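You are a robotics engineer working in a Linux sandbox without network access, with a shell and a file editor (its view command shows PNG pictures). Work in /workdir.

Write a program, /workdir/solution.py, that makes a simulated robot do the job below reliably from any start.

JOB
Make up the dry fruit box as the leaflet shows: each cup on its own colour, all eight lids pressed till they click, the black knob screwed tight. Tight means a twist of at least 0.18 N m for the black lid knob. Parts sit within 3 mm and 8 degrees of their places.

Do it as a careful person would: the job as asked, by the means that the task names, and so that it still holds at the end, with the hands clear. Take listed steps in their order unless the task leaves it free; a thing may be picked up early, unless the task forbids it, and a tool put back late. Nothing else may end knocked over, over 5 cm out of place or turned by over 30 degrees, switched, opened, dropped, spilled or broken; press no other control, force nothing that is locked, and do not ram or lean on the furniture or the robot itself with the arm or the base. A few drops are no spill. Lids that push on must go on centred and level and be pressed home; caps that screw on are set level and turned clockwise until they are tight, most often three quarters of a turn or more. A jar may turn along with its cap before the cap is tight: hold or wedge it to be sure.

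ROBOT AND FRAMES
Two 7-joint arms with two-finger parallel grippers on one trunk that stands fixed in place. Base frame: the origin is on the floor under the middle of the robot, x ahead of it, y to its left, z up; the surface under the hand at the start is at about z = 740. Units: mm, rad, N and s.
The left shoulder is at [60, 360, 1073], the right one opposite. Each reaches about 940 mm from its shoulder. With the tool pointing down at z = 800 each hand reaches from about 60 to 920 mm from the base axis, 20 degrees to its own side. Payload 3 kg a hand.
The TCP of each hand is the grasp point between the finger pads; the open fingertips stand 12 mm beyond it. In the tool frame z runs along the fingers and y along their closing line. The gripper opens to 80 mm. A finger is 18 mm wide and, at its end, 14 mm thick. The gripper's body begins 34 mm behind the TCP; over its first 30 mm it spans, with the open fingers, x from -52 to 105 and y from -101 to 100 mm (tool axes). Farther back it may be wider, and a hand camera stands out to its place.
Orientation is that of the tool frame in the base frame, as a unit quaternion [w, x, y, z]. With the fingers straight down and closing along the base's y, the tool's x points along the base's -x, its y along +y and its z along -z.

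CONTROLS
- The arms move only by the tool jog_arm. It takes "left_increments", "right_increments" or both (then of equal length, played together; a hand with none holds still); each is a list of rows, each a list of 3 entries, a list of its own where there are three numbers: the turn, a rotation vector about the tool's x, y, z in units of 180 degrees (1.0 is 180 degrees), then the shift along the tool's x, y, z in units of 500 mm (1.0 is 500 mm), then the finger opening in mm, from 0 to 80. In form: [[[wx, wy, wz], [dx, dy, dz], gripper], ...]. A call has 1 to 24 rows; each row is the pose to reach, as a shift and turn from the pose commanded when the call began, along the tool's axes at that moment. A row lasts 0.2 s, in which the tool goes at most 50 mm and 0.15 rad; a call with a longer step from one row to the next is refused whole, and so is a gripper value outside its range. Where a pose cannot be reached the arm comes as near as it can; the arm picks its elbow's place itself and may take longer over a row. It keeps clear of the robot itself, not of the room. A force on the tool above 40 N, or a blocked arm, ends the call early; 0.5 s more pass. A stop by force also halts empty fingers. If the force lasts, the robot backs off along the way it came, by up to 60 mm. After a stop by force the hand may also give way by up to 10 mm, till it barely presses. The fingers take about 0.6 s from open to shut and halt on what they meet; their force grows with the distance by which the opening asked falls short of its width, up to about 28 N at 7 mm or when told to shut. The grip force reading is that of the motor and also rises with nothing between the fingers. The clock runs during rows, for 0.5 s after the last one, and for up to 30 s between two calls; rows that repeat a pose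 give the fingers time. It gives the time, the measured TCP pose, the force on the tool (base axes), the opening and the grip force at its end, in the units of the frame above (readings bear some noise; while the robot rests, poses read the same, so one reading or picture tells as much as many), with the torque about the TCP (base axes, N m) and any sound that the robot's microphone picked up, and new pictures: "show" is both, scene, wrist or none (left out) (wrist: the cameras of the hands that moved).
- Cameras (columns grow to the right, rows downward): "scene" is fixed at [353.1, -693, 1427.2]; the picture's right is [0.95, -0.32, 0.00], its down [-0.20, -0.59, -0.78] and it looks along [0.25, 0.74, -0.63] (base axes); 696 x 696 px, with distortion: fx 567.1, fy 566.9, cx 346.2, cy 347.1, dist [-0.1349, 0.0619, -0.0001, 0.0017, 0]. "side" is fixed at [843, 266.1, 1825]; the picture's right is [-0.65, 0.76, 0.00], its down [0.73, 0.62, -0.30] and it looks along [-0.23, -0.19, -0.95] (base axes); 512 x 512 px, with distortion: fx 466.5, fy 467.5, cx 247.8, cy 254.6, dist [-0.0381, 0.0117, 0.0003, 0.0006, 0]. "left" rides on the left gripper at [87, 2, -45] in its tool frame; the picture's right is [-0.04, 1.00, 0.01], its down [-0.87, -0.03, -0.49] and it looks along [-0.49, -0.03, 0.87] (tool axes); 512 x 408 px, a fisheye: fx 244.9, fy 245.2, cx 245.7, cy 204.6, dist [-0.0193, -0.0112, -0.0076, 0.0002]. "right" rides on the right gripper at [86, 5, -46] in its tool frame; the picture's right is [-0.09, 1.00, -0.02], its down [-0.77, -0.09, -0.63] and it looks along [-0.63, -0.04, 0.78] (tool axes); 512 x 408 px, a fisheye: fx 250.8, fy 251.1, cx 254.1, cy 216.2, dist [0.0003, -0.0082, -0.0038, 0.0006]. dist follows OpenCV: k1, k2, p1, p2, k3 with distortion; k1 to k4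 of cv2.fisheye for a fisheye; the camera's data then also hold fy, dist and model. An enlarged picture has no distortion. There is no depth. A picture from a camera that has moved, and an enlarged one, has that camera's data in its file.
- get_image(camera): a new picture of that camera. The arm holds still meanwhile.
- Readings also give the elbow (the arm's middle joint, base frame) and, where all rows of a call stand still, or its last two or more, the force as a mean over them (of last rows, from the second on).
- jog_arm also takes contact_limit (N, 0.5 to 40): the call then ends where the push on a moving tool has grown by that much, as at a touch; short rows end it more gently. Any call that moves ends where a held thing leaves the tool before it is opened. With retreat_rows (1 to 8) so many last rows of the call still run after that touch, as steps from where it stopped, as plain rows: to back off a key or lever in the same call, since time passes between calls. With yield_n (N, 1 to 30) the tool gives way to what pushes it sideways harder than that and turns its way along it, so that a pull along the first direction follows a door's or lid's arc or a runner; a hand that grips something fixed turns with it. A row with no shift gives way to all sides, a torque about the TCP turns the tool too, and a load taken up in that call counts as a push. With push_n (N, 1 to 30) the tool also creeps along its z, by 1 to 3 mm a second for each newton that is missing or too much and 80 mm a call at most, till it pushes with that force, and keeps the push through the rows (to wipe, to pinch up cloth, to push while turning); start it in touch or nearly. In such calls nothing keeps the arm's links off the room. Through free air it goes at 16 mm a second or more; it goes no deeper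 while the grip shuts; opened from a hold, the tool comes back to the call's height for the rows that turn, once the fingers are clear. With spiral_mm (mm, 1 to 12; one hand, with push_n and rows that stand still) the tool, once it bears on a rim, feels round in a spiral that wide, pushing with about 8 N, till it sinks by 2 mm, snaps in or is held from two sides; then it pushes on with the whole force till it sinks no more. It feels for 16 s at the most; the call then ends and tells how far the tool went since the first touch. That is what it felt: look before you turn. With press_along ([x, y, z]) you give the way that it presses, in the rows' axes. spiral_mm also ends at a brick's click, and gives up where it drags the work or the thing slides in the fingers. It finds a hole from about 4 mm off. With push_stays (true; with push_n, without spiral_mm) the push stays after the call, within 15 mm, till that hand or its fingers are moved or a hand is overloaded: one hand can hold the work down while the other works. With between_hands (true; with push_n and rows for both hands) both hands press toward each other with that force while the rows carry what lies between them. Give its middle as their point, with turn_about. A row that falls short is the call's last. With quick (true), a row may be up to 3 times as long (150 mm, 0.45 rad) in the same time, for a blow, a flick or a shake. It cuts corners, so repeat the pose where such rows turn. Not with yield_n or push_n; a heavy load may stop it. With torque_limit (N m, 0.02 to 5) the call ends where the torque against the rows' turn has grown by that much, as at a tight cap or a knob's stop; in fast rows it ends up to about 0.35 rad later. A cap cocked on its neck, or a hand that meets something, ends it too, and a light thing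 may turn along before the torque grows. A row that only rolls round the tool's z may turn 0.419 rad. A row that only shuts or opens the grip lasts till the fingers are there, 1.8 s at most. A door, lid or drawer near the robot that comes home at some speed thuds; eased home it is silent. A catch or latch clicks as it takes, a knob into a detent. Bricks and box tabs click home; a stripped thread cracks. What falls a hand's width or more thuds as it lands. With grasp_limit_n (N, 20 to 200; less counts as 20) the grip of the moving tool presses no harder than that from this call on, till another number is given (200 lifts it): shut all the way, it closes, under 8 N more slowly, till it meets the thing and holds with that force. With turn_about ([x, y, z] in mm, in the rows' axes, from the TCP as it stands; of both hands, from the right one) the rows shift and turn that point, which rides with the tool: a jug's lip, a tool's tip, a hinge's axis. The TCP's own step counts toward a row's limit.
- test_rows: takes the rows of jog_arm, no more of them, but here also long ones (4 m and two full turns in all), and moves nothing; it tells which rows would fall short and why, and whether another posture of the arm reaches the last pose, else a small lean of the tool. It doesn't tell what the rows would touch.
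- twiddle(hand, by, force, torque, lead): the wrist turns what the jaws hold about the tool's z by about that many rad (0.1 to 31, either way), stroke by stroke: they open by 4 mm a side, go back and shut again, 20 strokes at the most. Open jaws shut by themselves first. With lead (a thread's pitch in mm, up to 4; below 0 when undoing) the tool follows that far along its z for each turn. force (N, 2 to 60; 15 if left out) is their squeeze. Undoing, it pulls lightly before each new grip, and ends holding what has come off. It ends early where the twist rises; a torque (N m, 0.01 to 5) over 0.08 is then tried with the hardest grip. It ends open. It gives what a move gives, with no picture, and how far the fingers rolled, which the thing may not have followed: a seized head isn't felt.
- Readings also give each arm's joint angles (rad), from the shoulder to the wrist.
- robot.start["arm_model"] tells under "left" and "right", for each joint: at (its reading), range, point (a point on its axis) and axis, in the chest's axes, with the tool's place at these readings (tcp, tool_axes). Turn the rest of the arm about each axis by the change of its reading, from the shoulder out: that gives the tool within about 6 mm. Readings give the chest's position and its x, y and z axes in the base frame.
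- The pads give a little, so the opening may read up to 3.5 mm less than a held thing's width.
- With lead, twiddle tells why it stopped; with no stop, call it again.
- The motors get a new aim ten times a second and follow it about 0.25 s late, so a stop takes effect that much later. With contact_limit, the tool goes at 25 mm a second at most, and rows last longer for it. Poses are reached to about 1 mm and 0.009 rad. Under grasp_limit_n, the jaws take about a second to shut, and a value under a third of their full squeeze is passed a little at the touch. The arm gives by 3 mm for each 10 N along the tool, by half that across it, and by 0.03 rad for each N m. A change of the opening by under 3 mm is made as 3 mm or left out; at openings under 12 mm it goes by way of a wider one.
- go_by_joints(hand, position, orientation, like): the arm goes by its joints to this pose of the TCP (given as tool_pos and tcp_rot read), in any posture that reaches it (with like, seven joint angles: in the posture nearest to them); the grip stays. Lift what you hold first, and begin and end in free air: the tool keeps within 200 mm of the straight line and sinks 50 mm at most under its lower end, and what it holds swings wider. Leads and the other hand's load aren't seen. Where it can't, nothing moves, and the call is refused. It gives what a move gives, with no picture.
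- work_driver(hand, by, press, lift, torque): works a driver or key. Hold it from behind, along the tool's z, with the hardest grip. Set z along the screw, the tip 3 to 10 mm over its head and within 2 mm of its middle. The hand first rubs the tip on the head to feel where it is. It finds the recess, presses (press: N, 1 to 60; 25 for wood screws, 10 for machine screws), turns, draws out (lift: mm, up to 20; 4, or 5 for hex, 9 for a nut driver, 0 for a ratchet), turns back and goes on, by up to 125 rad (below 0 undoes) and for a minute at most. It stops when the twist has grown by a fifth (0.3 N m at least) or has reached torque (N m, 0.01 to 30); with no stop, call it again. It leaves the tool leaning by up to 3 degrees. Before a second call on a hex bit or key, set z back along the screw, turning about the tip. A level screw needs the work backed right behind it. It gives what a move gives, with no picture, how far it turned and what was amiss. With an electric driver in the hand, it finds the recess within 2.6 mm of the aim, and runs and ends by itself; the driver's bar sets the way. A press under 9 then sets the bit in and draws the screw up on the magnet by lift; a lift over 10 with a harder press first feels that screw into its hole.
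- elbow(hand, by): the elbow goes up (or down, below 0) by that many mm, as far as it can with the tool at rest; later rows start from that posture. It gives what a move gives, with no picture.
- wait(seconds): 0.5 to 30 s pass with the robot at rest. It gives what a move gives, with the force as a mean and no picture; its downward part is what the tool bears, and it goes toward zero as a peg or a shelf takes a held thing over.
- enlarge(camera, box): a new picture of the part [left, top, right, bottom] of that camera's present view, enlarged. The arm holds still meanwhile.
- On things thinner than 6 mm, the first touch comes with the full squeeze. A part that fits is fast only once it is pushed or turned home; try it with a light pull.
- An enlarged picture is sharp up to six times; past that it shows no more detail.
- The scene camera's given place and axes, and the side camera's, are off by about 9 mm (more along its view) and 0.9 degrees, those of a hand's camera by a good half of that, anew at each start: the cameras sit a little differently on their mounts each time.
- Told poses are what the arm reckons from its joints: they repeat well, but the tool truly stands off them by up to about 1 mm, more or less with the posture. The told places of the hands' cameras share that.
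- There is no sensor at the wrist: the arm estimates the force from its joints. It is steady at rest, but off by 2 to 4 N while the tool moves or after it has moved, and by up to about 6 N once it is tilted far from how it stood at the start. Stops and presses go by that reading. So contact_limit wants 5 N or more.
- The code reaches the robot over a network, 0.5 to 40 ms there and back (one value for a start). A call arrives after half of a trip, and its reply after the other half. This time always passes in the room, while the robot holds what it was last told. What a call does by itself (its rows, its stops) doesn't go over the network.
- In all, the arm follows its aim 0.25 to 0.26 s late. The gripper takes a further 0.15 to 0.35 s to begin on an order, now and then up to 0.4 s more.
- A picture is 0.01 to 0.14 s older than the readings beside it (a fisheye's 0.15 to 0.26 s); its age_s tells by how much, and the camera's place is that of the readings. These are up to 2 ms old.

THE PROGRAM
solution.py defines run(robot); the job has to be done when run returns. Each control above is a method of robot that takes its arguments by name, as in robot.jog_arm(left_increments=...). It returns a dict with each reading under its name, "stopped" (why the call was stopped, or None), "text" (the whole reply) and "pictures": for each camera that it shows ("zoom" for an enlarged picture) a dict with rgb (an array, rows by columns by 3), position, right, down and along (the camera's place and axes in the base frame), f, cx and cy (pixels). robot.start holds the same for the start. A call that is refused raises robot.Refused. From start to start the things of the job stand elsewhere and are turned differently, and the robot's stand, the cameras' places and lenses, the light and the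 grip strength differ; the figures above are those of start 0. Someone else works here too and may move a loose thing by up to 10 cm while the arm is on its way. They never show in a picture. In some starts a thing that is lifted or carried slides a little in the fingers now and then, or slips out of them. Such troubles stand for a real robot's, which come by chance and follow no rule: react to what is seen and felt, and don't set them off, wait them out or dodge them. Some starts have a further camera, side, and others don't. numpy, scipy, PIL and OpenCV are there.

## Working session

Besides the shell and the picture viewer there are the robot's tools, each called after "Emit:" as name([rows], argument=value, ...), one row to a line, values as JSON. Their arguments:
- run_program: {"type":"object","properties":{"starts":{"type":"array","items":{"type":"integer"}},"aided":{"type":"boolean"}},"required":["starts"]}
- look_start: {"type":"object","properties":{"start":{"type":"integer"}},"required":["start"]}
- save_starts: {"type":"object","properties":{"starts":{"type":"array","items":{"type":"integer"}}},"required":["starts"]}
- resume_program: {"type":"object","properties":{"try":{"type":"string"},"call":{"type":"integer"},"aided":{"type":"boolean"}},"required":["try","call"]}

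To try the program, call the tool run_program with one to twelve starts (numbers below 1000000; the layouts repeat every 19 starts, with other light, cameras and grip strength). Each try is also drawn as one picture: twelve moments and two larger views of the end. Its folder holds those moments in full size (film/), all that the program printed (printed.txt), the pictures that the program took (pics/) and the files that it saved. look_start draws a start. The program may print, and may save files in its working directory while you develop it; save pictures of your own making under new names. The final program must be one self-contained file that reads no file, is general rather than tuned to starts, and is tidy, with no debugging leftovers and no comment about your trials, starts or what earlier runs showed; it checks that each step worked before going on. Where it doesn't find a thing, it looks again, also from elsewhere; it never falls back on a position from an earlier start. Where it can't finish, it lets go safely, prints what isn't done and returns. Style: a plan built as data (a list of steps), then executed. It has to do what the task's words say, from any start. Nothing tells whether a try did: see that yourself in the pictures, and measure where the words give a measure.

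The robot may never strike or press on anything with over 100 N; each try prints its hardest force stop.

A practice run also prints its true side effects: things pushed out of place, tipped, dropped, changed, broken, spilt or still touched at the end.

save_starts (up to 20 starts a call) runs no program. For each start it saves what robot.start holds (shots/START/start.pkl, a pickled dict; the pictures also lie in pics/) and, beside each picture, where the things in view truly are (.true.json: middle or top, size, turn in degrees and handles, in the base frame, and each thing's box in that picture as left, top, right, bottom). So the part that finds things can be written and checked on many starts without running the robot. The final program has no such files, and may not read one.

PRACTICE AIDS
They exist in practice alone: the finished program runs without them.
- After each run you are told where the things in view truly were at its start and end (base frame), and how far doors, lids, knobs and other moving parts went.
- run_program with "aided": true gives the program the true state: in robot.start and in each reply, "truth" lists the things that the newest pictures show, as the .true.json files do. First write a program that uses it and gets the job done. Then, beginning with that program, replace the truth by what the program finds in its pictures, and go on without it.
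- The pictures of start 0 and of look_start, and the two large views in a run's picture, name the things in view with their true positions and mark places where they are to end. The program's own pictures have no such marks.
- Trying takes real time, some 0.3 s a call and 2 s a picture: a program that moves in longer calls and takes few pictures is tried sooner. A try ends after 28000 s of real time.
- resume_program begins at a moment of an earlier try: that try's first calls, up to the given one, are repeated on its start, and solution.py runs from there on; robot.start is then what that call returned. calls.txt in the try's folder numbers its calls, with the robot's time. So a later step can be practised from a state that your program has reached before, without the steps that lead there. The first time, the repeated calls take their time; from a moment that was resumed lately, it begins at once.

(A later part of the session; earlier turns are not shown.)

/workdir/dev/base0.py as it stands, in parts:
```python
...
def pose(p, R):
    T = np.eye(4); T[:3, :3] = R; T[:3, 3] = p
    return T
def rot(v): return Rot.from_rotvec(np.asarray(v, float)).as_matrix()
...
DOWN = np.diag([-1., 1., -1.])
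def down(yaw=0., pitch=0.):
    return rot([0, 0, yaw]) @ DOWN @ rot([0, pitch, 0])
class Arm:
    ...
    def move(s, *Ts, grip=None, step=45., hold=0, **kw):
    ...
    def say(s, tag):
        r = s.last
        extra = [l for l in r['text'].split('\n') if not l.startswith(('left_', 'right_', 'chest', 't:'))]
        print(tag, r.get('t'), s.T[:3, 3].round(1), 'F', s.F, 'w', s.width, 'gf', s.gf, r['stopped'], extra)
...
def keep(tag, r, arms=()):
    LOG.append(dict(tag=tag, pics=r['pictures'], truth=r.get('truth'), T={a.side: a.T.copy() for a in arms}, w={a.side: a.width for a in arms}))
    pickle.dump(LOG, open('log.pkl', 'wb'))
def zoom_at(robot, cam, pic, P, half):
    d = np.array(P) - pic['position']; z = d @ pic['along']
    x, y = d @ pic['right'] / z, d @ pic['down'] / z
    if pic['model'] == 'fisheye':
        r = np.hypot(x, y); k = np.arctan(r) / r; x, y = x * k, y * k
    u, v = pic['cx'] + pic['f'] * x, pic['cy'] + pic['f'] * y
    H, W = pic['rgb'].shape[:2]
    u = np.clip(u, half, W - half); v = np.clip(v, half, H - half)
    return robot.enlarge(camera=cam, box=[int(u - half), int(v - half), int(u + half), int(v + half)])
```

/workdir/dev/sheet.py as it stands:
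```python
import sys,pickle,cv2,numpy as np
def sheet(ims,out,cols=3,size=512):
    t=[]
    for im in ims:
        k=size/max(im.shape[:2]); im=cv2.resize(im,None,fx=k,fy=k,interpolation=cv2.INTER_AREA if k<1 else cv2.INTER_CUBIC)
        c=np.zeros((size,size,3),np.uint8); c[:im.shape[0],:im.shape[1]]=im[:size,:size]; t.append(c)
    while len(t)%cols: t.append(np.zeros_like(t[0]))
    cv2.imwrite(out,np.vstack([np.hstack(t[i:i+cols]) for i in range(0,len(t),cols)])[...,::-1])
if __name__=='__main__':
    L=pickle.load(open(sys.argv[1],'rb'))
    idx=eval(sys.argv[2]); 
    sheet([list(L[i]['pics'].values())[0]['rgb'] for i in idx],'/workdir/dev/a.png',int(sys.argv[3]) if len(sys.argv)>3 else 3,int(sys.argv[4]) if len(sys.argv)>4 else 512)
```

View /workdir/dev/a.png

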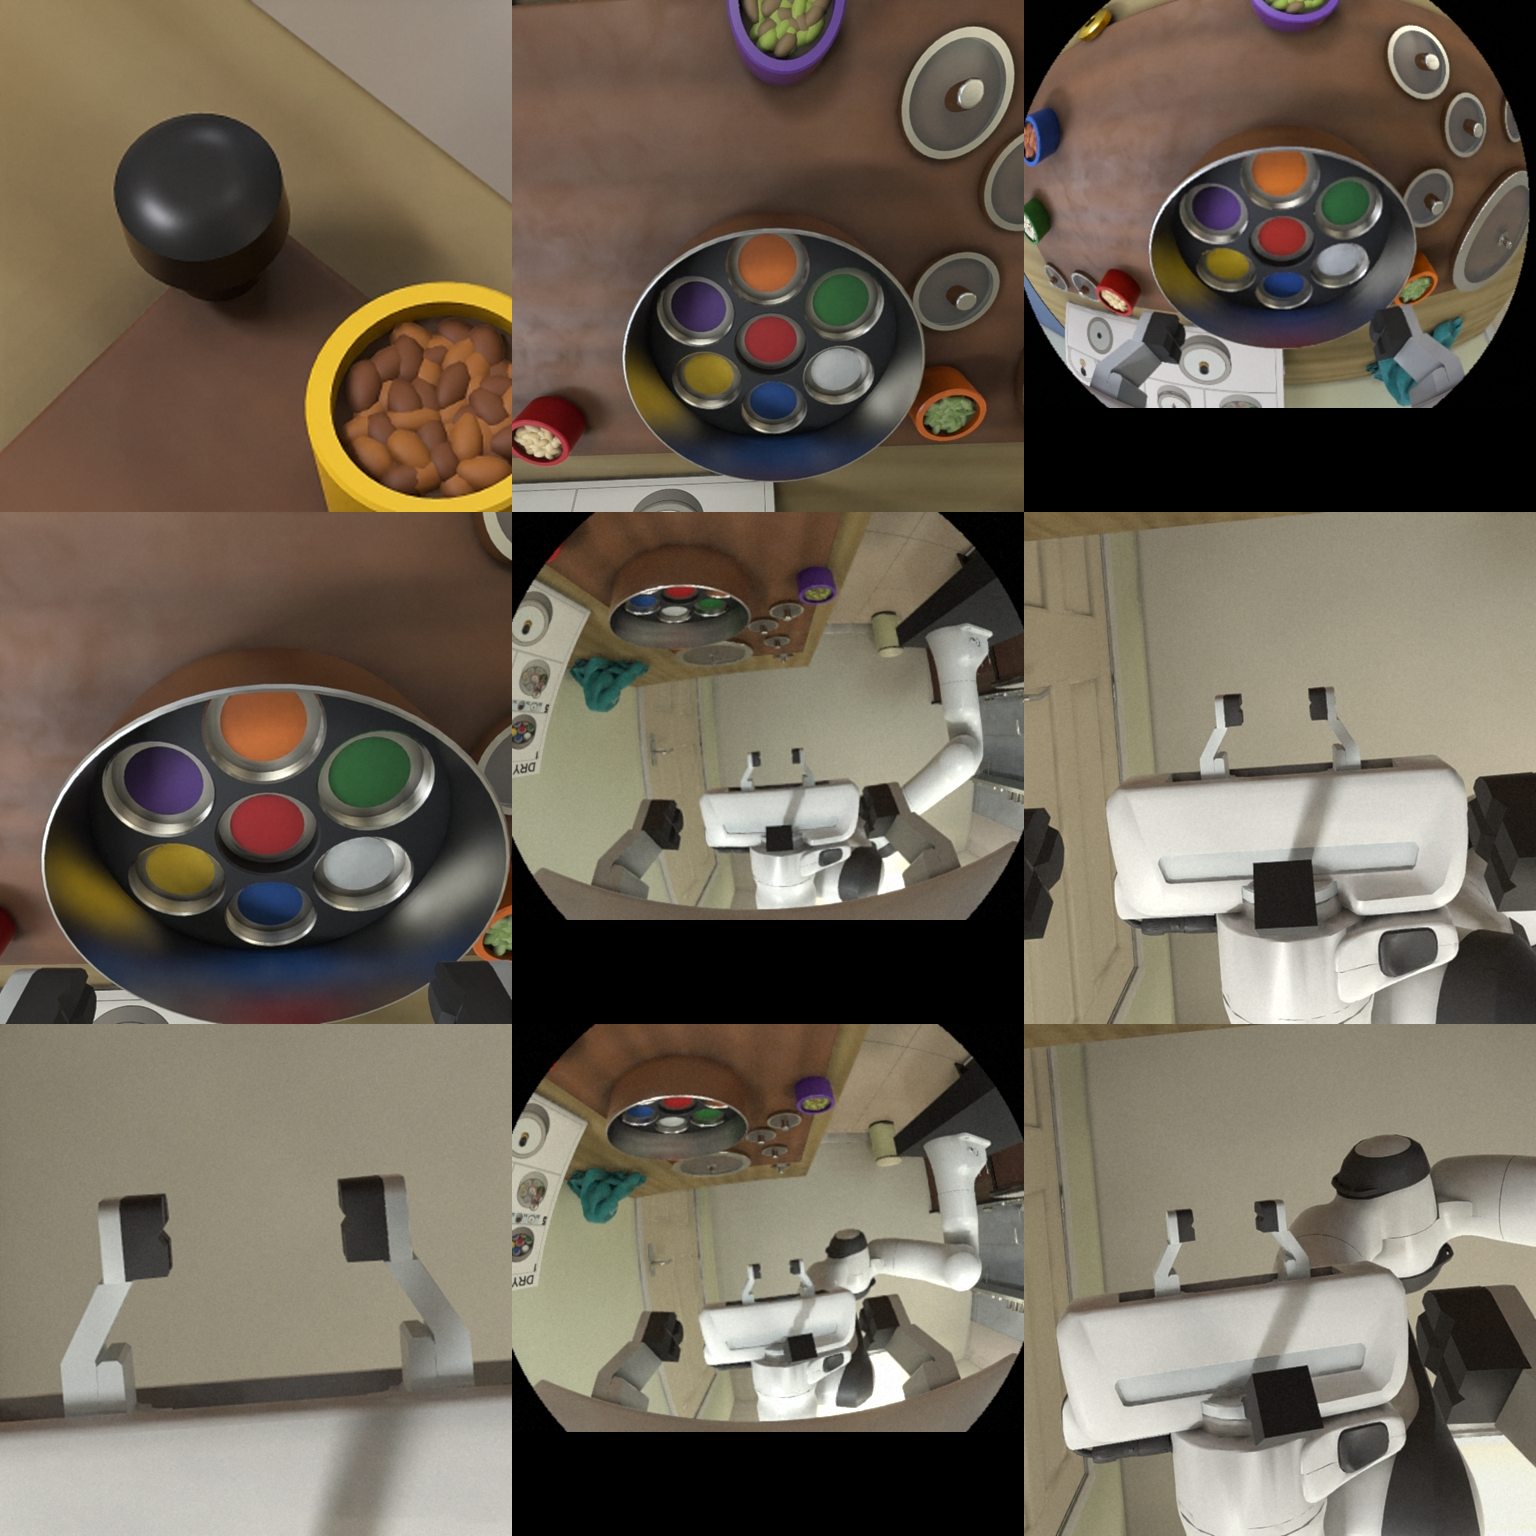

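```bash
cd /workdir && cat > dev/vis0.py <<'E'
from base0 import *
from scipy.optimize import least_squares
class View:
    def __init__(s, pic, fix=np.eye(4)):
        R = np.column_stack([pic['right'], pic['down'], pic['along']])
        s.told = pose(pic['position'], Rot.from_matrix(R).as_matrix()); s.T = s.told @ fix
        s.f = np.array([pic['f'], pic.get('fy', pic['f'])]); s.c = np.array([pic['cx'], pic['cy']])
        s.model = pic.get('model'); s.dist = pic.get('dist'); s.rgb = pic['rgb']
        s.img = cv2.GaussianBlur(pic['rgb'].astype(np.float32), (0, 0), .8)
    def project(s, P):
        Q = (np.asarray(P,float) - s.T[:3, 3]) @ s.T[:3, :3]
        if s.model == 'fisheye':
            r = np.hypot(Q[..., 0], Q[..., 1]) + 1e-9; t = np.arctan2(r, Q[..., 2]); k = s.dist
            xy = Q[..., :2] * (t * (1 + t**2 * (k[0] + t**2 * (k[1] + t**2 * (k[2] + t**2 * k[3])))) / r)[..., None]
        else:
            xy = Q[..., :2] / Q[..., 2:]
            if s.model == 'radial':
                k = s.dist; r2 = (xy**2).sum(-1, keepdims=True); x, y = xy[..., :1], xy[..., 1:]
                xy = xy * (1 + k[0] * r2 + k[1] * r2**2 + k[4] * r2**3) + np.concatenate([2 * k[2] * x * y + k[3] * (r2 + 2 * x * x), k[2] * (r2 + 2 * y * y) + 2 * k[3] * x * y], -1)
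        return xy * s.f + s.c
    def sample(s, uv, img=None):
        uv = uv.astype(np.float32)
        return cv2.remap(s.img if img is None else img, uv[..., 0], uv[..., 1], cv2.INTER_LINEAR, borderMode=cv2.BORDER_REPLICATE)
    def ortho(s, x0, x1, y0, y1, z, res=1.):
        X, Y = np.meshgrid(np.arange(x1, x0, -res), np.arange(y1, y0, -res), indexing='ij')
        P = np.stack([X, Y, np.full_like(X, z)], -1).astype(float)
        return s.sample(s.project(P), s.rgb), P
def circle(c, r, n=72, R=np.eye(3)):
    a = np.arange(n) * 2 * np.pi / n
    return np.asarray(c) + r * np.stack([np.cos(a), np.sin(a), 0 * a], -1) @ R.T
def edges(v, P, reach):
    uv = v.project(P); t = np.roll(uv, -1, 0) - np.roll(uv, 1, 0); n = np.stack([t[:, 1], -t[:, 0]], -1); n /= np.linalg.norm(n, axis=1)[:, None]
    o = np.arange(-reach - 1, reach + 1.01, .5)
    S = v.sample(uv[:, None] + n[:, None] * o[None, :, None])
    g = np.linalg.norm(S[:, 2:] - S[:, :-2], axis=-1); o = o[1:-1]
    k = g[:, 1:-1].argmax(1) + 1; i = np.arange(len(k))
    a, b, c = g[i, k - 1], g[i, k], g[i, k + 1]
    ok = (b >= a) & (b >= c) & (b > 6) & (uv > 3).all(1) & (uv < np.array(v.rgb.shape[1::-1]) - 3).all(1)
    d = o[k] + .5 * np.clip(.5 * (a - c) / np.minimum(a - 2 * b + c, -1e-6), -1, 1)
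    return uv + n * d[:, None], n, ok
def draw(v, Ps, k=2, col=(0,255,255)):
    im = cv2.resize(v.rgb, None, fx=k, fy=k, interpolation=cv2.INTER_CUBIC)
    for P in Ps:
        for u in v.project(P):
            if np.abs(u).max()<3000: cv2.circle(im, tuple(np.round(((u + .5) * k - .5)*4).astype(int)), 4, col, -1, cv2.LINE_AA, 2)
    return im
E
cat > dev/g1.py <<'E'
from vis0 import *
from sheet import sheet
import os
for s in range(19):
    st=pickle.load(open(f'../shots/{s}/start.pkl','rb'))
    best=(0,)
    for cam in ('side','scene','left','right'):
        v=View(st['pictures'][cam]); im,P=v.ortho(300,950,-350,450,757,2)
        h=cv2.cvtColor(im,cv2.COLOR_RGB2HSV).astype(int); S=(h[...,1]>120)&(h[...,2]>40)
        M=[cv2.blur((S&(np.abs((h[...,0]-c+90)%180-90)<w)).astype(np.float32),(13,13)) for c,w in ((178,5),(108,10),(65,18),(25,6))]
        for a in np.arange(-.8,.8,.05):
            sc=M[0].copy()
            for m,b in zip(M[1:],(0,2.094,-1.047)): sc=sc*np.roll(m,(round(30*np.cos(a+b)),round(30*np.sin(a+b))),(0,1))
            if sc.max()>best[0]: best=(sc.max(),P[np.unravel_index(sc.argmax(),sc.shape)],a)
    p=best[1]; print(s,round(best[0],2),p[:2],round(np.degrees(best[2])),int(np.hypot(p[0]-60,p[1]-360)),int(np.hypot(p[0]-60,p[1]+360)))
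E
cd dev && python g1.py
```

```text
0 0.8 [678. 102.] 3 669 771
1 0.37 [632. 122.] 3 619 748
2 0.92 [734. -28.] 0 777 751
3 1.0 [560. 118.] 6 555 691
4 0.18 [658.  70.] -6 664 736
5 0.65 [746. 144.] 0 719 851
6 0.72 [590. -78.] -11 687 600
7 0.19 [700.  34.] 3 718 751Traceback (most recent call last):
  File "/workdir/dev/g1.py", line 15, in <module>
    p=best[1]; print(s,round(best[0],2),p[:2],round(np.degrees(best[2])),int(np.hypot(p[0]-60,p[1]-360)),int(np.hypot(p[0]-60,p[1]+360)))
      ~~~~^^^
IndexError: tuple index out of range
```

```bash
cd /workdir/dev && sed -i 's/sc=sc\*np.roll(m,/sc=sc*np.roll(m+.1,/' g1.py && python g1.py | tail -11
cat > g2.py <<'E'
from vis0 import *
from sheet import sheet
L=pickle.load(open('../runs/004_start0/log.pkl','rb'))
V=[View(L[i]['pics']['zoom']) for i in (3,5,7,9,11)]
# x,y,z,yaw,pitch,rdisc,hc,Rrim,Hrim, fix6, pix2
x=np.array([678,102,758,.05,60.5,20,8,97,60,0,0,0,0,0,0.])
def model(x):
    c=x[:3]; C=[circle(c+[0,0,x[6]],x[5])]
    for k in range(6):
        a=x[3]+k*np.pi/3; C.append(circle(c+[x[4]*np.cos(a),x[4]*np.sin(a),0],x[5]))
    C.append(circle(c+[0,0,x[8]],x[7],144))
    return C
def setfix(x):
    for v in V: v.T=v.told@pose(x[9:12],rot(x[12:15]/100))
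# init from colour centroids
cols={0:(178,6),1:(108,10),3:(65,18),4:(11,5),5:(135,12),6:(25,6)}
obs=[]
for v in V:
    h=cv2.cvtColor(v.rgb,cv2.COLOR_RGB2HSV).astype(int); C=model(x)
    for k,(c,w) in cols.items():
        m=((h[...,1]>(150 if k==4 else 110))&(h[...,2]>40)&(np.abs((h[...,0]-c+90)%180-90)<w)).astype(np.uint8)
        n,lab,st,cen=cv2.connectedComponentsWithStats(cv2.morphologyEx(m,cv2.MORPH_OPEN,np.ones((5,5))))
        u=v.project(C[k].mean(0)); d=np.linalg.norm(cen-u,axis=1)+1e3*(st[:,4]<300); d[0]=1e4
        if d.min()<35: obs.append((v,k,cen[d.argmin()]))
def res0(x):
    setfix(x); C=model(x)
    return np.concatenate([v.project(C[k].mean(0))-u for v,k,u in obs]+[(x-x0)*.05])
x0=x.copy(); x=least_squares(res0,x,loss='cauchy').x; print(len(obs),x.round(2))
for reach in (12,8,6,4,3,2,2):
    setfix(x); C=model(x); E=[(v,k,*edges(v,P,reach*(2 if k==7 and reach>3 else 1))) for v in V for k,P in enumerate(C)]
    def res(x):
        setfix(x); C=model(x)
        return np.concatenate([((v.project(C[k])-u)*n).sum(1)[ok] for v,k,u,n,ok in E])
    r=least_squares(res,x,loss='cauchy',f_scale=max(.3,reach/8)); x=r.x; print(reach,x.round(2),np.median(np.abs(r.fun)).round(2))
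setfix(x); sheet([draw(v,model(x)) for v in V[1:]],'a.png',2,700)
pickle.dump(x,open('box0.pkl','wb'))
E
python g2.py
```

```text
8 0.11 [ 628. -104.] -6 733 623
9 0.86 [712.  20.] -11 735 754
10 1.09 [592. 246.] 9 544 806
11 1.02 [704. -30.] 3 752 723
12 0.19 [714. -36.] -11 764 729
13 1.29 [614. 138.] 9 596 744
14 0.14 [628. 280.] 14 573 855
15 0.78 [618.  46.] -6 640 690
16 1.17 [ 700. -106.] -11 791 688
17 1.26 [ 734. -134.] -14 835 710
18 0.42 [588. 122.] 14 579 714
26 [ 6.7636e+02  1.0008e+02  7.5617e+02  1.0000e-02  6.5150e+01  2.0000e+01
 -2.8000e-01  9.7000e+01  6.0000e+01 -1.1800e+00  3.0800e+00 -9.5600e+00
  4.1000e-01 -2.1000e-01 -9.0000e-02]
12 [ 6.7656e+02  1.0163e+02  7.3977e+02  4.0000e-02  6.5670e+01  2.2440e+01
 -3.7000e-01  1.0058e+02  6.1640e+01 -2.4800e+00 -5.6700e+00  2.4900e+00
  2.7000e-01  7.5000e-01 -2.5400e+00] 1.18
8 [ 6.7677e+02  9.4940e+01  7.4155e+02 -1.1000e-01  6.5340e+01  2.2430e+01
 -1.3000e-01  1.0112e+02  6.1050e+01  1.0960e+01 -4.9100e+00  2.2800e+00
  2.9000e-01 -6.5100e+00  9.9600e+00] 0.98
6 [ 6.7636e+02  9.2670e+01  7.4010e+02 -1.6000e-01  6.4910e+01  2.2000e+01
  0.0000e+00  9.9450e+01  6.0510e+01  1.5420e+01 -5.4700e+00  5.3700e+00
  2.6000e-01 -8.9800e+00  1.4230e+01] 0.76
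4 [ 6.7519e+02  8.5690e+01  7.3549e+02 -3.1000e-01  6.4520e+01  2.2050e+01
  8.0000e-02  9.9910e+01  6.0020e+01  2.9100e+01 -5.1900e+00  1.2210e+01
  3.7000e-01 -1.6700e+01  2.7660e+01] 0.59
3 [ 6.7509e+02  8.5180e+01  7.3023e+02 -3.2000e-01  6.4500e+01  2.1770e+01
  7.0000e-02  9.9060e+01  5.9680e+01  3.0410e+01 -7.1100e+00  1.7010e+01
  5.5000e-01 -1.7400e+01  2.8560e+01] 0.55
2 [ 6.7421e+02  8.1510e+01  7.3053e+02 -4.1000e-01  6.4610e+01  2.1880e+01
  1.0000e-02  9.9220e+01  6.0040e+01  3.7300e+01 -4.8300e+00  1.7650e+01
  5.7000e-01 -2.1440e+01  3.5820e+01] 0.42
2 [ 6.7359e+02  7.9540e+01  7.3290e+02 -4.5000e-01  6.4670e+01  2.1850e+01
  5.0000e-02  9.9020e+01  6.0180e+01  4.0940e+01 -2.1400e+00  1.6160e+01
  6.4000e-01 -2.3640e+01  3.9730e+01] 0.43
```

View /workdir/dev/a.png

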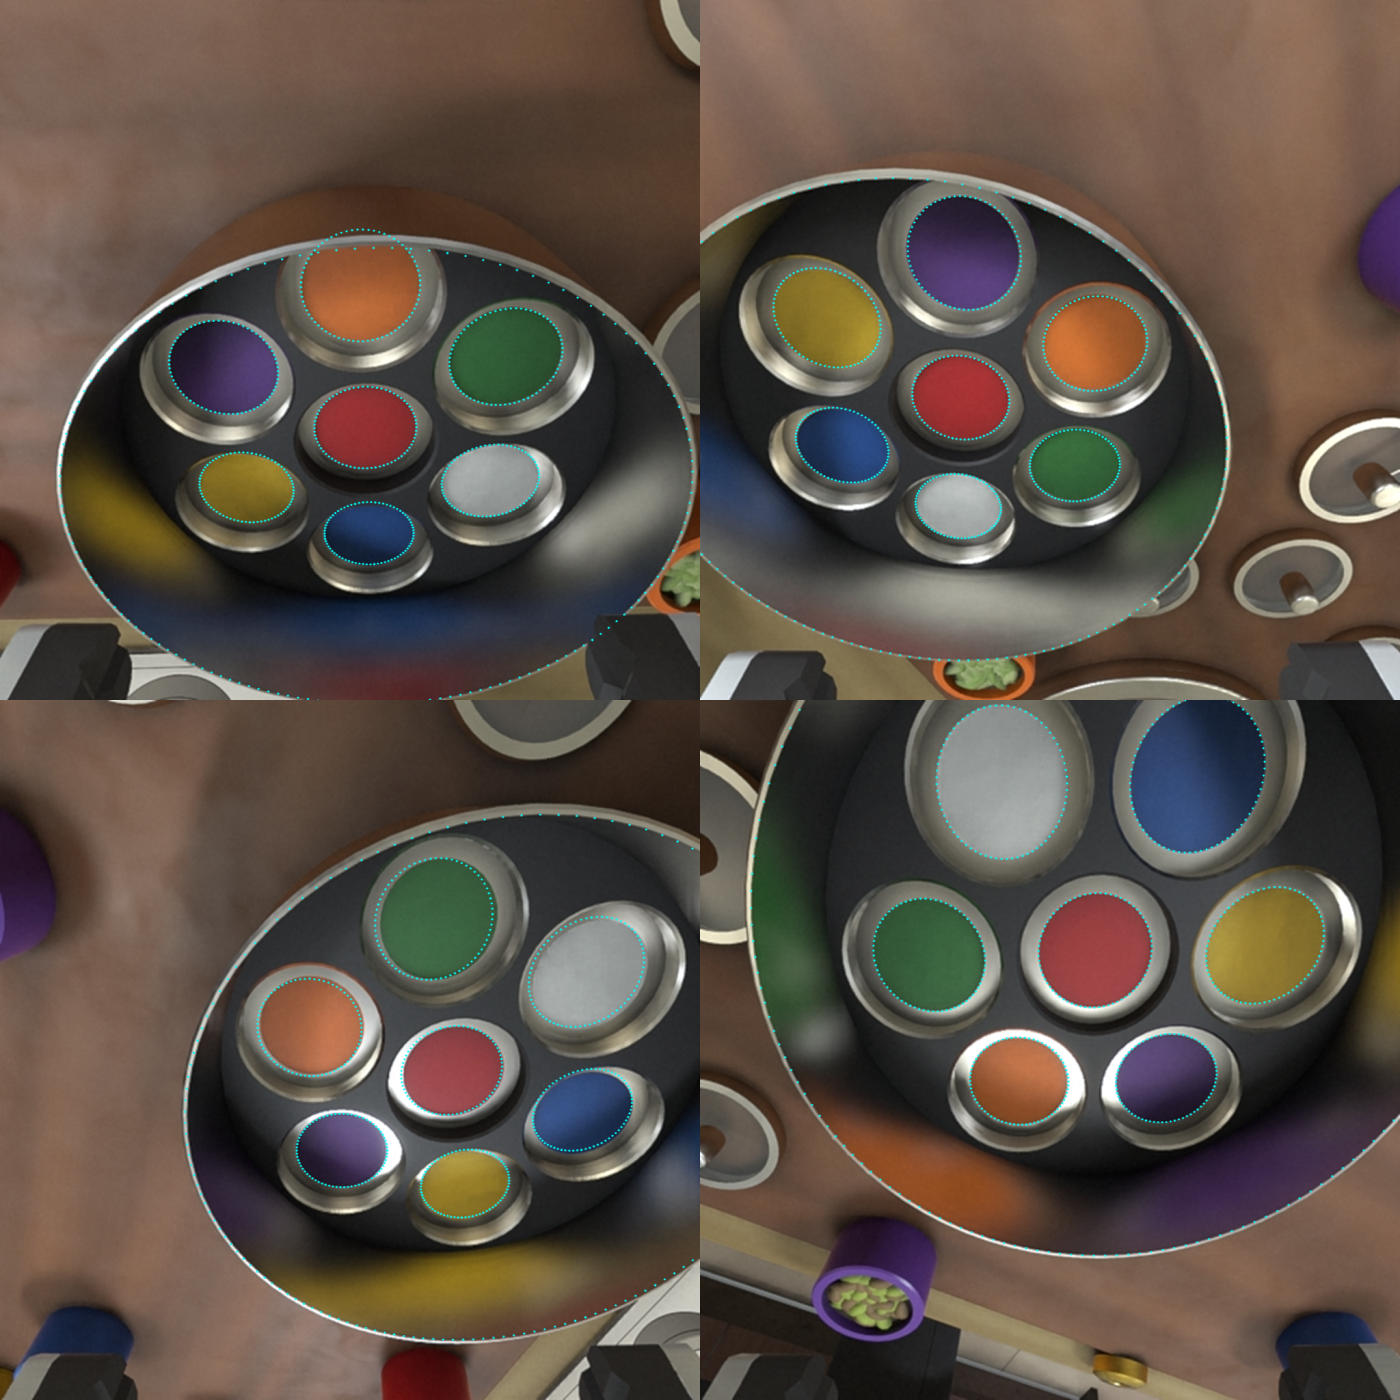

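```bash
cd /workdir && cat >> dev/base0.py <<'E'

SH = {'left': np.array([60, 360, 1073.]), 'right': np.array([60, -360, 1073.])}
SG = {'left': 1, 'right': -1}
def unit(v): return np.asarray(v, float) / np.linalg.norm(v)
def swing(a, b):
    c = np.cross(a, b); s = np.linalg.norm(c)
    return c * (np.arctan2(s, np.dot(a, b)) / s if s > 1e-9 else 1.)
def split(side, T):
    lean = swing([0, 0, -1.], T[:3, 2]); Z = rot(-lean) @ T[:3, :3] @ DOWN
    d = T[:3, 3] - 207 * T[:3, 2] - SH[side]; mid = np.arctan2(d[1], d[0]) - SG[side] * .785
    return lean, (np.arctan2(Z[1, 0], Z[0, 0]) - mid + np.pi) % (2 * np.pi) - np.pi + mid
def go(a, *Ts, **kw):
    W = []; A = a.T
    for B in Ts:
        (l0, y0), (l1, y1) = split(a.side, A), split(a.side, B); n = 1 + int(abs(y1 - y0) / 1.2)
        W += [pose(A[:3, 3] + (B - A)[:3, 3] * k / n, rot(l0 + (l1 - l0) * k / n) @ down(y0 + (y1 - y0) * k / n)) for k in range(1, n + 1)]
        A = B
    return a.move(*W, **kw)
CAM = np.array([87, 0, -45.]); SWEET = np.array([-np.sin(.35), 0, np.cos(.35)])
def look_pose(P, dist, R): return pose(np.array(P) - R @ (CAM + dist * SWEET), R)
def campic(robot, a):
    s = robot.start; p = dict(s['pictures'][a.side]); q = s[a.side + '_tcp_rot']
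    M = a.T @ np.linalg.inv(pose(s[a.side + '_tool_pos'], Rot.from_quat([*q[1:], q[0]]).as_matrix()))
    p['position'] = M[:3, :3] @ p['position'] + M[:3, 3]
    for k in ('right', 'down', 'along'): p[k] = M[:3, :3] @ p[k]
    return p
def snap(robot, a, P, half, tag):
    r = zoom_at(robot, a.side, campic(robot, a), P, half); keep(tag, r, [a]); return r
def park(a): go(a, pose([300, SG[a.side] * 560, 1100], down(SG[a.side] * .3)))
def survey(robot, L, R):
    park(R)
    for a in (L, R):
        g = SG[a.side]
        for x, y, yaw, pitch, dist in ((430, 430, .7, .35, 390), (700, 430, -.9, .35, 390), (700, 130, -2.6, .35, 390), (430, 130, -1.6, .35, 390), (620, 200, 0, -.3, 400), (620, 170, -2.9, -.15, 330)):
            P = [x, g * y + 30, 755]
            go(a, look_pose(P, dist, down(g * yaw, pitch))); a.say('s'); print(a.q, a.last[a.side + '_elbow'])
            snap(robot, a, P, 135, 'survey')
        park(a)
E
cat dev/base0.py > solution.py; cat >> solution.py <<'E'
def run(robot):
    L,R=Arm(robot,'left'),Arm(robot,'right')
    keep('start',robot.start,(L,R))
    survey(robot,L,R)
    keep('scene',robot.get_image(camera='scene'))
    print('\n'*3000)
E
```

```text
(no output)
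```

Emit:
run_program(starts=[0,17,3])

```text
start 0: the program ran to its end; ended at 50 s after 28 calls; force stops 0; side effects: none; picture: runs/005_start0/film.png
truly, at the start (base frame, mm): red cashew cup middle [747.0, -101.0, 768.0], turned -142.0 degrees; blue almond cup middle [543.0, -135.0, 768.0], turned 18.0 degrees; yellow raisin cup middle [488.0, -215.0, 768.0], turned -65.0 degrees; purple pistachio cup middle [484.0, 114.0, 768.0], turned -119.0 degrees; orange cardamom cup middle [731.0, 239.0, 768.0], turned 94.0 degrees; green melon seed cup middle [643.0, -219.0, 768.0], turned -127.0 degrees; white date cup middle [650.0, -310.0, 763.0], turned 177.0 degrees; brass knob collar middle [458.0, -50.0, 753.0], turned -69.0 degrees; small clear cup lid middle [761.0, -271.0, 764.0], turned 148.0 degrees; small clear cup lid middle [638.0, 234.0, 764.0], turned -95.0 degrees; small clear cup lid middle [525.0, 516.0, 758.0], turned 6.0 degrees; small clear cup lid middle [541.0, 361.0, 764.0], turned -114.0 degrees; small clear cup lid middle [567.0, 266.0, 764.0], turned -35.0 degrees; small clear cup lid middle [522.0, 208.0, 764.0], turned 176.0 degrees; small clear cup lid middle [764.0, -183.0, 764.0], turned 38.0 degrees; large window lid middle [700.0, 402.0, 768.0], turned -73.0 degrees
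truly, at the end (base frame, mm): red cashew cup middle [747.0, -101.0, 768.0], turned -142.0 degrees; blue almond cup middle [543.0, -135.0, 768.0], turned 18.0 degrees; yellow raisin cup middle [488.0, -215.0, 768.0], turned -65.0 degrees; purple pistachio cup middle [484.0, 114.0, 768.0], turned -119.0 degrees; orange cardamom cup middle [731.0, 239.0, 768.0], turned 94.0 degrees; green melon seed cup middle [643.0, -219.0, 768.0], turned -127.0 degrees; white date cup middle [650.0, -310.0, 763.0], turned 177.0 degrees; brass knob collar middle [458.0, -50.0, 753.0], turned -69.0 degrees; small clear cup lid middle [761.0, -271.0, 764.0], turned 148.0 degrees; small clear cup lid middle [638.0, 234.0, 764.0], turned -95.0 degrees; small clear cup lid middle [525.0, 516.0, 758.0], turned 6.0 degrees; small clear cup lid middle [541.0, 361.0, 764.0], turned -114.0 degrees; small clear cup lid middle [567.0, 266.0, 764.0], turned -35.0 degrees; small clear cup lid middle [522.0, 208.0, 764.0], turned 176.0 degrees; small clear cup lid middle [764.0, -183.0, 764.0], turned 38.0 degrees; large window lid middle [700.0, 402.0, 768.0], turned -73.0 degrees

start 17: the program ran to its end; ended at 54 s after 28 calls; force stops 0; side effects: none; picture: runs/005_start17/film.png
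truly, at the start (base frame, mm): red cashew cup middle [711.0, -537.0, 768.0], turned 10.0 degrees; blue almond cup middle [804.0, -363.0, 768.0], turned 165.0 degrees; yellow raisin cup middle [588.0, -248.0, 768.0], turned 16.0 degrees; purple pistachio cup middle [507.0, -377.0, 768.0], turned -35.0 degrees; orange cardamom cup middle [805.0, -439.0, 765.0], turned -5.0 degrees; green melon seed cup middle [659.0, -348.0, 768.0], turned -135.0 degrees; white date cup middle [594.0, -521.0, 768.0], turned 170.0 degrees; brass knob collar middle [576.0, -180.0, 757.0], turned 160.0 degrees; small clear cup lid middle [831.0, -4.0, 763.0], turned 137.0 degrees; small clear cup lid middle [755.0, 10.0, 763.0], turned -98.0 degrees; small clear cup lid middle [617.0, 256.0, 762.0], turned 81.0 degrees; small clear cup lid middle [644.0, 149.0, 763.0], turned 170.0 degrees; small clear cup lid middle [639.0, 57.0, 763.0], turned 10.0 degrees; small clear cup lid middle [625.0, -21.0, 763.0], turned 70.0 degrees; small clear cup lid middle [536.0, -97.0, 761.0], turned 170.0 degrees; large window lid middle [819.0, 156.0, 768.0], turned 14.0 degrees
truly, at the end (base frame, mm): red cashew cup middle [711.0, -537.0, 768.0], turned 10.0 degrees; blue almond cup middle [804.0, -363.0, 768.0], turned 165.0 degrees; yellow raisin cup middle [588.0, -248.0, 768.0], turned 16.0 degrees; purple pistachio cup middle [507.0, -377.0, 768.0], turned -35.0 degrees; orange cardamom cup middle [805.0, -439.0, 765.0], turned -5.0 degrees; green melon seed cup middle [659.0, -348.0, 768.0], turned -135.0 degrees; white date cup middle [594.0, -521.0, 768.0], turned 170.0 degrees; brass knob collar middle [576.0, -180.0, 757.0], turned 160.0 degrees; small clear cup lid middle [831.0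, -4.0, 763.0], turned 137.0 degrees; small clear cup lid middle [755.0, 10.0, 763.0], turned -98.0 degrees; small clear cup lid middle [617.0, 256.0, 762.0], turned 81.0 degrees; small clear cup lid middle [644.0, 149.0, 763.0], turned 170.0 degrees; small clear cup lid middle [639.0, 57.0, 763.0], turned 10.0 degrees; small clear cup lid middle [625.0, -21.0, 763.0], turned 70.0 degrees; small clear cup lid middle [536.0, -97.0, 761.0], turned 170.0 degrees; large window lid middle [819.0, 156.0, 768.0], turned 14.0 degrees

start 3: the program ran to its end; ended at 53 s after 28 calls; force stops 0; side effects: none; picture: runs/005_start3/film.png
truly, at the start (base frame, mm): red cashew cup middle [717.0, -178.0, 762.0], turned 136.0 degrees; blue almond cup middle [372.0, 467.0, 762.0], turned -99.0 degrees; yellow raisin cup middle [511.0, -274.0, 762.0], turned 118.0 degrees; purple pistachio cup middle [440.0, -146.0, 762.0], turned 69.0 degrees; orange cardamom cup middle [582.0, -145.0, 762.0], turned 152.0 degrees; green melon seed cup middle [417.0, 43.0, 762.0], turned -49.0 degrees; white date cup middle [653.0, -136.0, 762.0], turned -91.0 degrees; brass knob collar middle [434.0, -314.0, 746.0], turned 88.0 degrees; small clear cup lid middle [602.0, 278.0, 757.0], turned -1.0 degrees; small clear cup lid middle [530.0, 271.0, 757.0], turned -121.0 degrees; small clear cup lid middle [601.0, -236.0, 757.0], turned -46.0 degrees; small clear cup lid middle [394.0, 339.0, 757.0], turned 37.0 degrees; small clear cup lid middle [443.0, 270.0, 757.0], turned 109.0 degrees; small clear cup lid middle [426.0, 198.0, 757.0], turned -10.0 degrees; small clear cup lid middle [620.0, -26.0, 757.0], turned -34.0 degrees; large window lid middle [546.0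, 423.0, 761.0], turned 157.0 degrees
truly, at the end (base frame, mm): red cashew cup middle [717.0, -178.0, 762.0], turned 136.0 degrees; blue almond cup middle [372.0, 467.0, 762.0], turned -99.0 degrees; yellow raisin cup middle [511.0, -274.0, 762.0], turned 118.0 degrees; purple pistachio cup middle [440.0, -146.0, 762.0], turned 69.0 degrees; orange cardamom cup middle [582.0, -145.0, 762.0], turned 152.0 degrees; green melon seed cup middle [417.0, 43.0, 762.0], turned -49.0 degrees; white date cup middle [653.0, -136.0, 762.0], turned -91.0 degrees; brass knob collar middle [434.0, -314.0, 746.0], turned 88.0 degrees; small clear cup lid middle [602.0, 278.0, 757.0], turned -1.0 degrees; small clear cup lid middle [530.0, 271.0, 757.0], turned -121.0 degrees; small clear cup lid middle [601.0, -236.0, 757.0], turned -46.0 degrees; small clear cup lid middle [394.0, 339.0, 757.0], turned 37.0 degrees; small clear cup lid middle [443.0, 270.0, 757.0], turned 109.0 degrees; small clear cup lid middle [426.0, 198.0, 757.0], turned -10.0 degrees; small clear cup lid middle [620.0, -26.0, 757.0], turned -34.0 degrees; large window lid middle [546.0, 423.0, 761.0], turned 157.0 degrees
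```

```bash
cd /workdir; ls runs; grep . runs/*_start17/printed.txt | cut -c1-150; python dev/sheet.py runs/*_start17/log.pkl "range(1,13)" 4 400
```

```text
002_start5
004_start0
005_start0
005_start17
005_start3
s 5.5 [ 481.4  501.3 1073.1] F [1.8 0.5 0.8] w 80.1 gf 0.1 None ["left joints allow a turn about the tool's z of: [4.014, -1.745]"]
[ 0.099 -0.122 -0.457  2.149  0.07   1.431  0.335] [99.0, 393.1, 1396.1]
s 9.2 [ 740.6  408.8 1073. ] F [1.6 0.8 0.7] w 80.1 gf 0.1 None ["left joints allow a turn about the tool's z of: [2.793, -3.316]"]
[ 0.195  0.609 -0.274  1.196 -0.133  1.56  -0.93 ] [305.8, 334.0, 1286.9]
s 12.5 [ 643.4  126.  1073.9] F [2.1 0.5 0.5] w 80.1 gf 0.2 None ["left joints allow a turn about the tool's z of: [1.745, -4.014]"]
[ 0.382  0.148  0.065  1.934 -0.386  0.899 -1.941] [176.8, 307.1, 1373.2]
s 14.9 [ 427.1   94.  1072.4] F [ 1.4  1.7 -1. ] w 80.1 gf 0.1 None ["left joints allow a turn about the tool's z of: [2.793, -2.793]"]
[ 0.517 -0.157  0.206  2.218 -0.243  1.306 -0.789] [78.0, 330.2, 1397.9]
s 18.2 [ 475.4  229.7 1056.5] F [0.9 0.  0.9] w 80.1 gf 0.1 None ["left joints allow a turn about the tool's z of: [4.712, -2.443]"]
[ 0.248 -0.457  0.077  2.667 -0.098  0.644  0.393] [-5.0, 369.9, 1392.9]
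s 23.1 [ 683.5  214.4 1012.3] F [3.  1.3 0.6] w 80.1 gf 0.1 None ["left joints allow a turn about the tool's z of: [0.873, -5.236]"]
[ 0.302  0.415 -0.106  1.625  0.106  1.248 -2.744] [256.0, 308.0, 1328.8]
s 30.8 [ 479.8 -445.  1073. ] F [ 0.  -1.6 -1.1] w 80.1 gf 0.1 None ["right joints allow a turn about the tool's z of: [1.571, -4.014]"]
[-0.197 -0.169 -0.061  2.217  0.133  1.41   0.398] [87.1, -370.1, 1398.2]
s 34.5 [ 742.3 -346.8 1071.6] F [-1.  -0.3  0.2] w 80.1 gf 0.1 None ["right joints allow a turn about the tool's z of: [2.967, -2.967]"]
[ 0.019  0.634  0.12   1.127 -0.314  1.642 -0.757] [312.9, -345.0, 1279.0]
s 37.9 [ 644.2  -65.1 1072.8] F [-0.1 -1.6 -1.7] w 80.1 gf 0.1 None ["right joints allow a turn about the tool's z of: [3.84, -1.92]"]
[ 0.12   0.264  0.457  1.799 -0.513  0.998 -1.785] [207.9, -306.0, 1359.0]
s 40.0 [ 427.8  -33.7 1072.4] F [ 0.1 -1.3 -0.2] w 80.1 gf 0.0 None ["right joints allow a turn about the tool's z of: [2.793, -2.793]"]
[ 0.284 -0.028  0.532  2.066 -0.241  1.356 -0.702] [108.1, -301.8, 1391.2]
s 43.4 [ 474.9 -169.8 1056. ] F [-2.6 -1.5 -1.5] w 80.1 gf 0.0 None ["right joints allow a turn about the tool's z of: [2.269, -4.887]"]
[ 0.059 -0.407  0.4    2.592  0.047  0.66   0.419] [3.0, -331.1, 1393.0]
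s 48.1 [ 683.3 -155.7 1013.7] F [ 0.3 -1.  -0.4] w 80.1 gf 0.0 None ["right joints allow a turn about the tool's z of: [4.887, -1.222]"]
[ 0.049  0.475  0.302  1.557 -0.058  1.258 -2.557] [273.1, -325.0, 1318.0]
```

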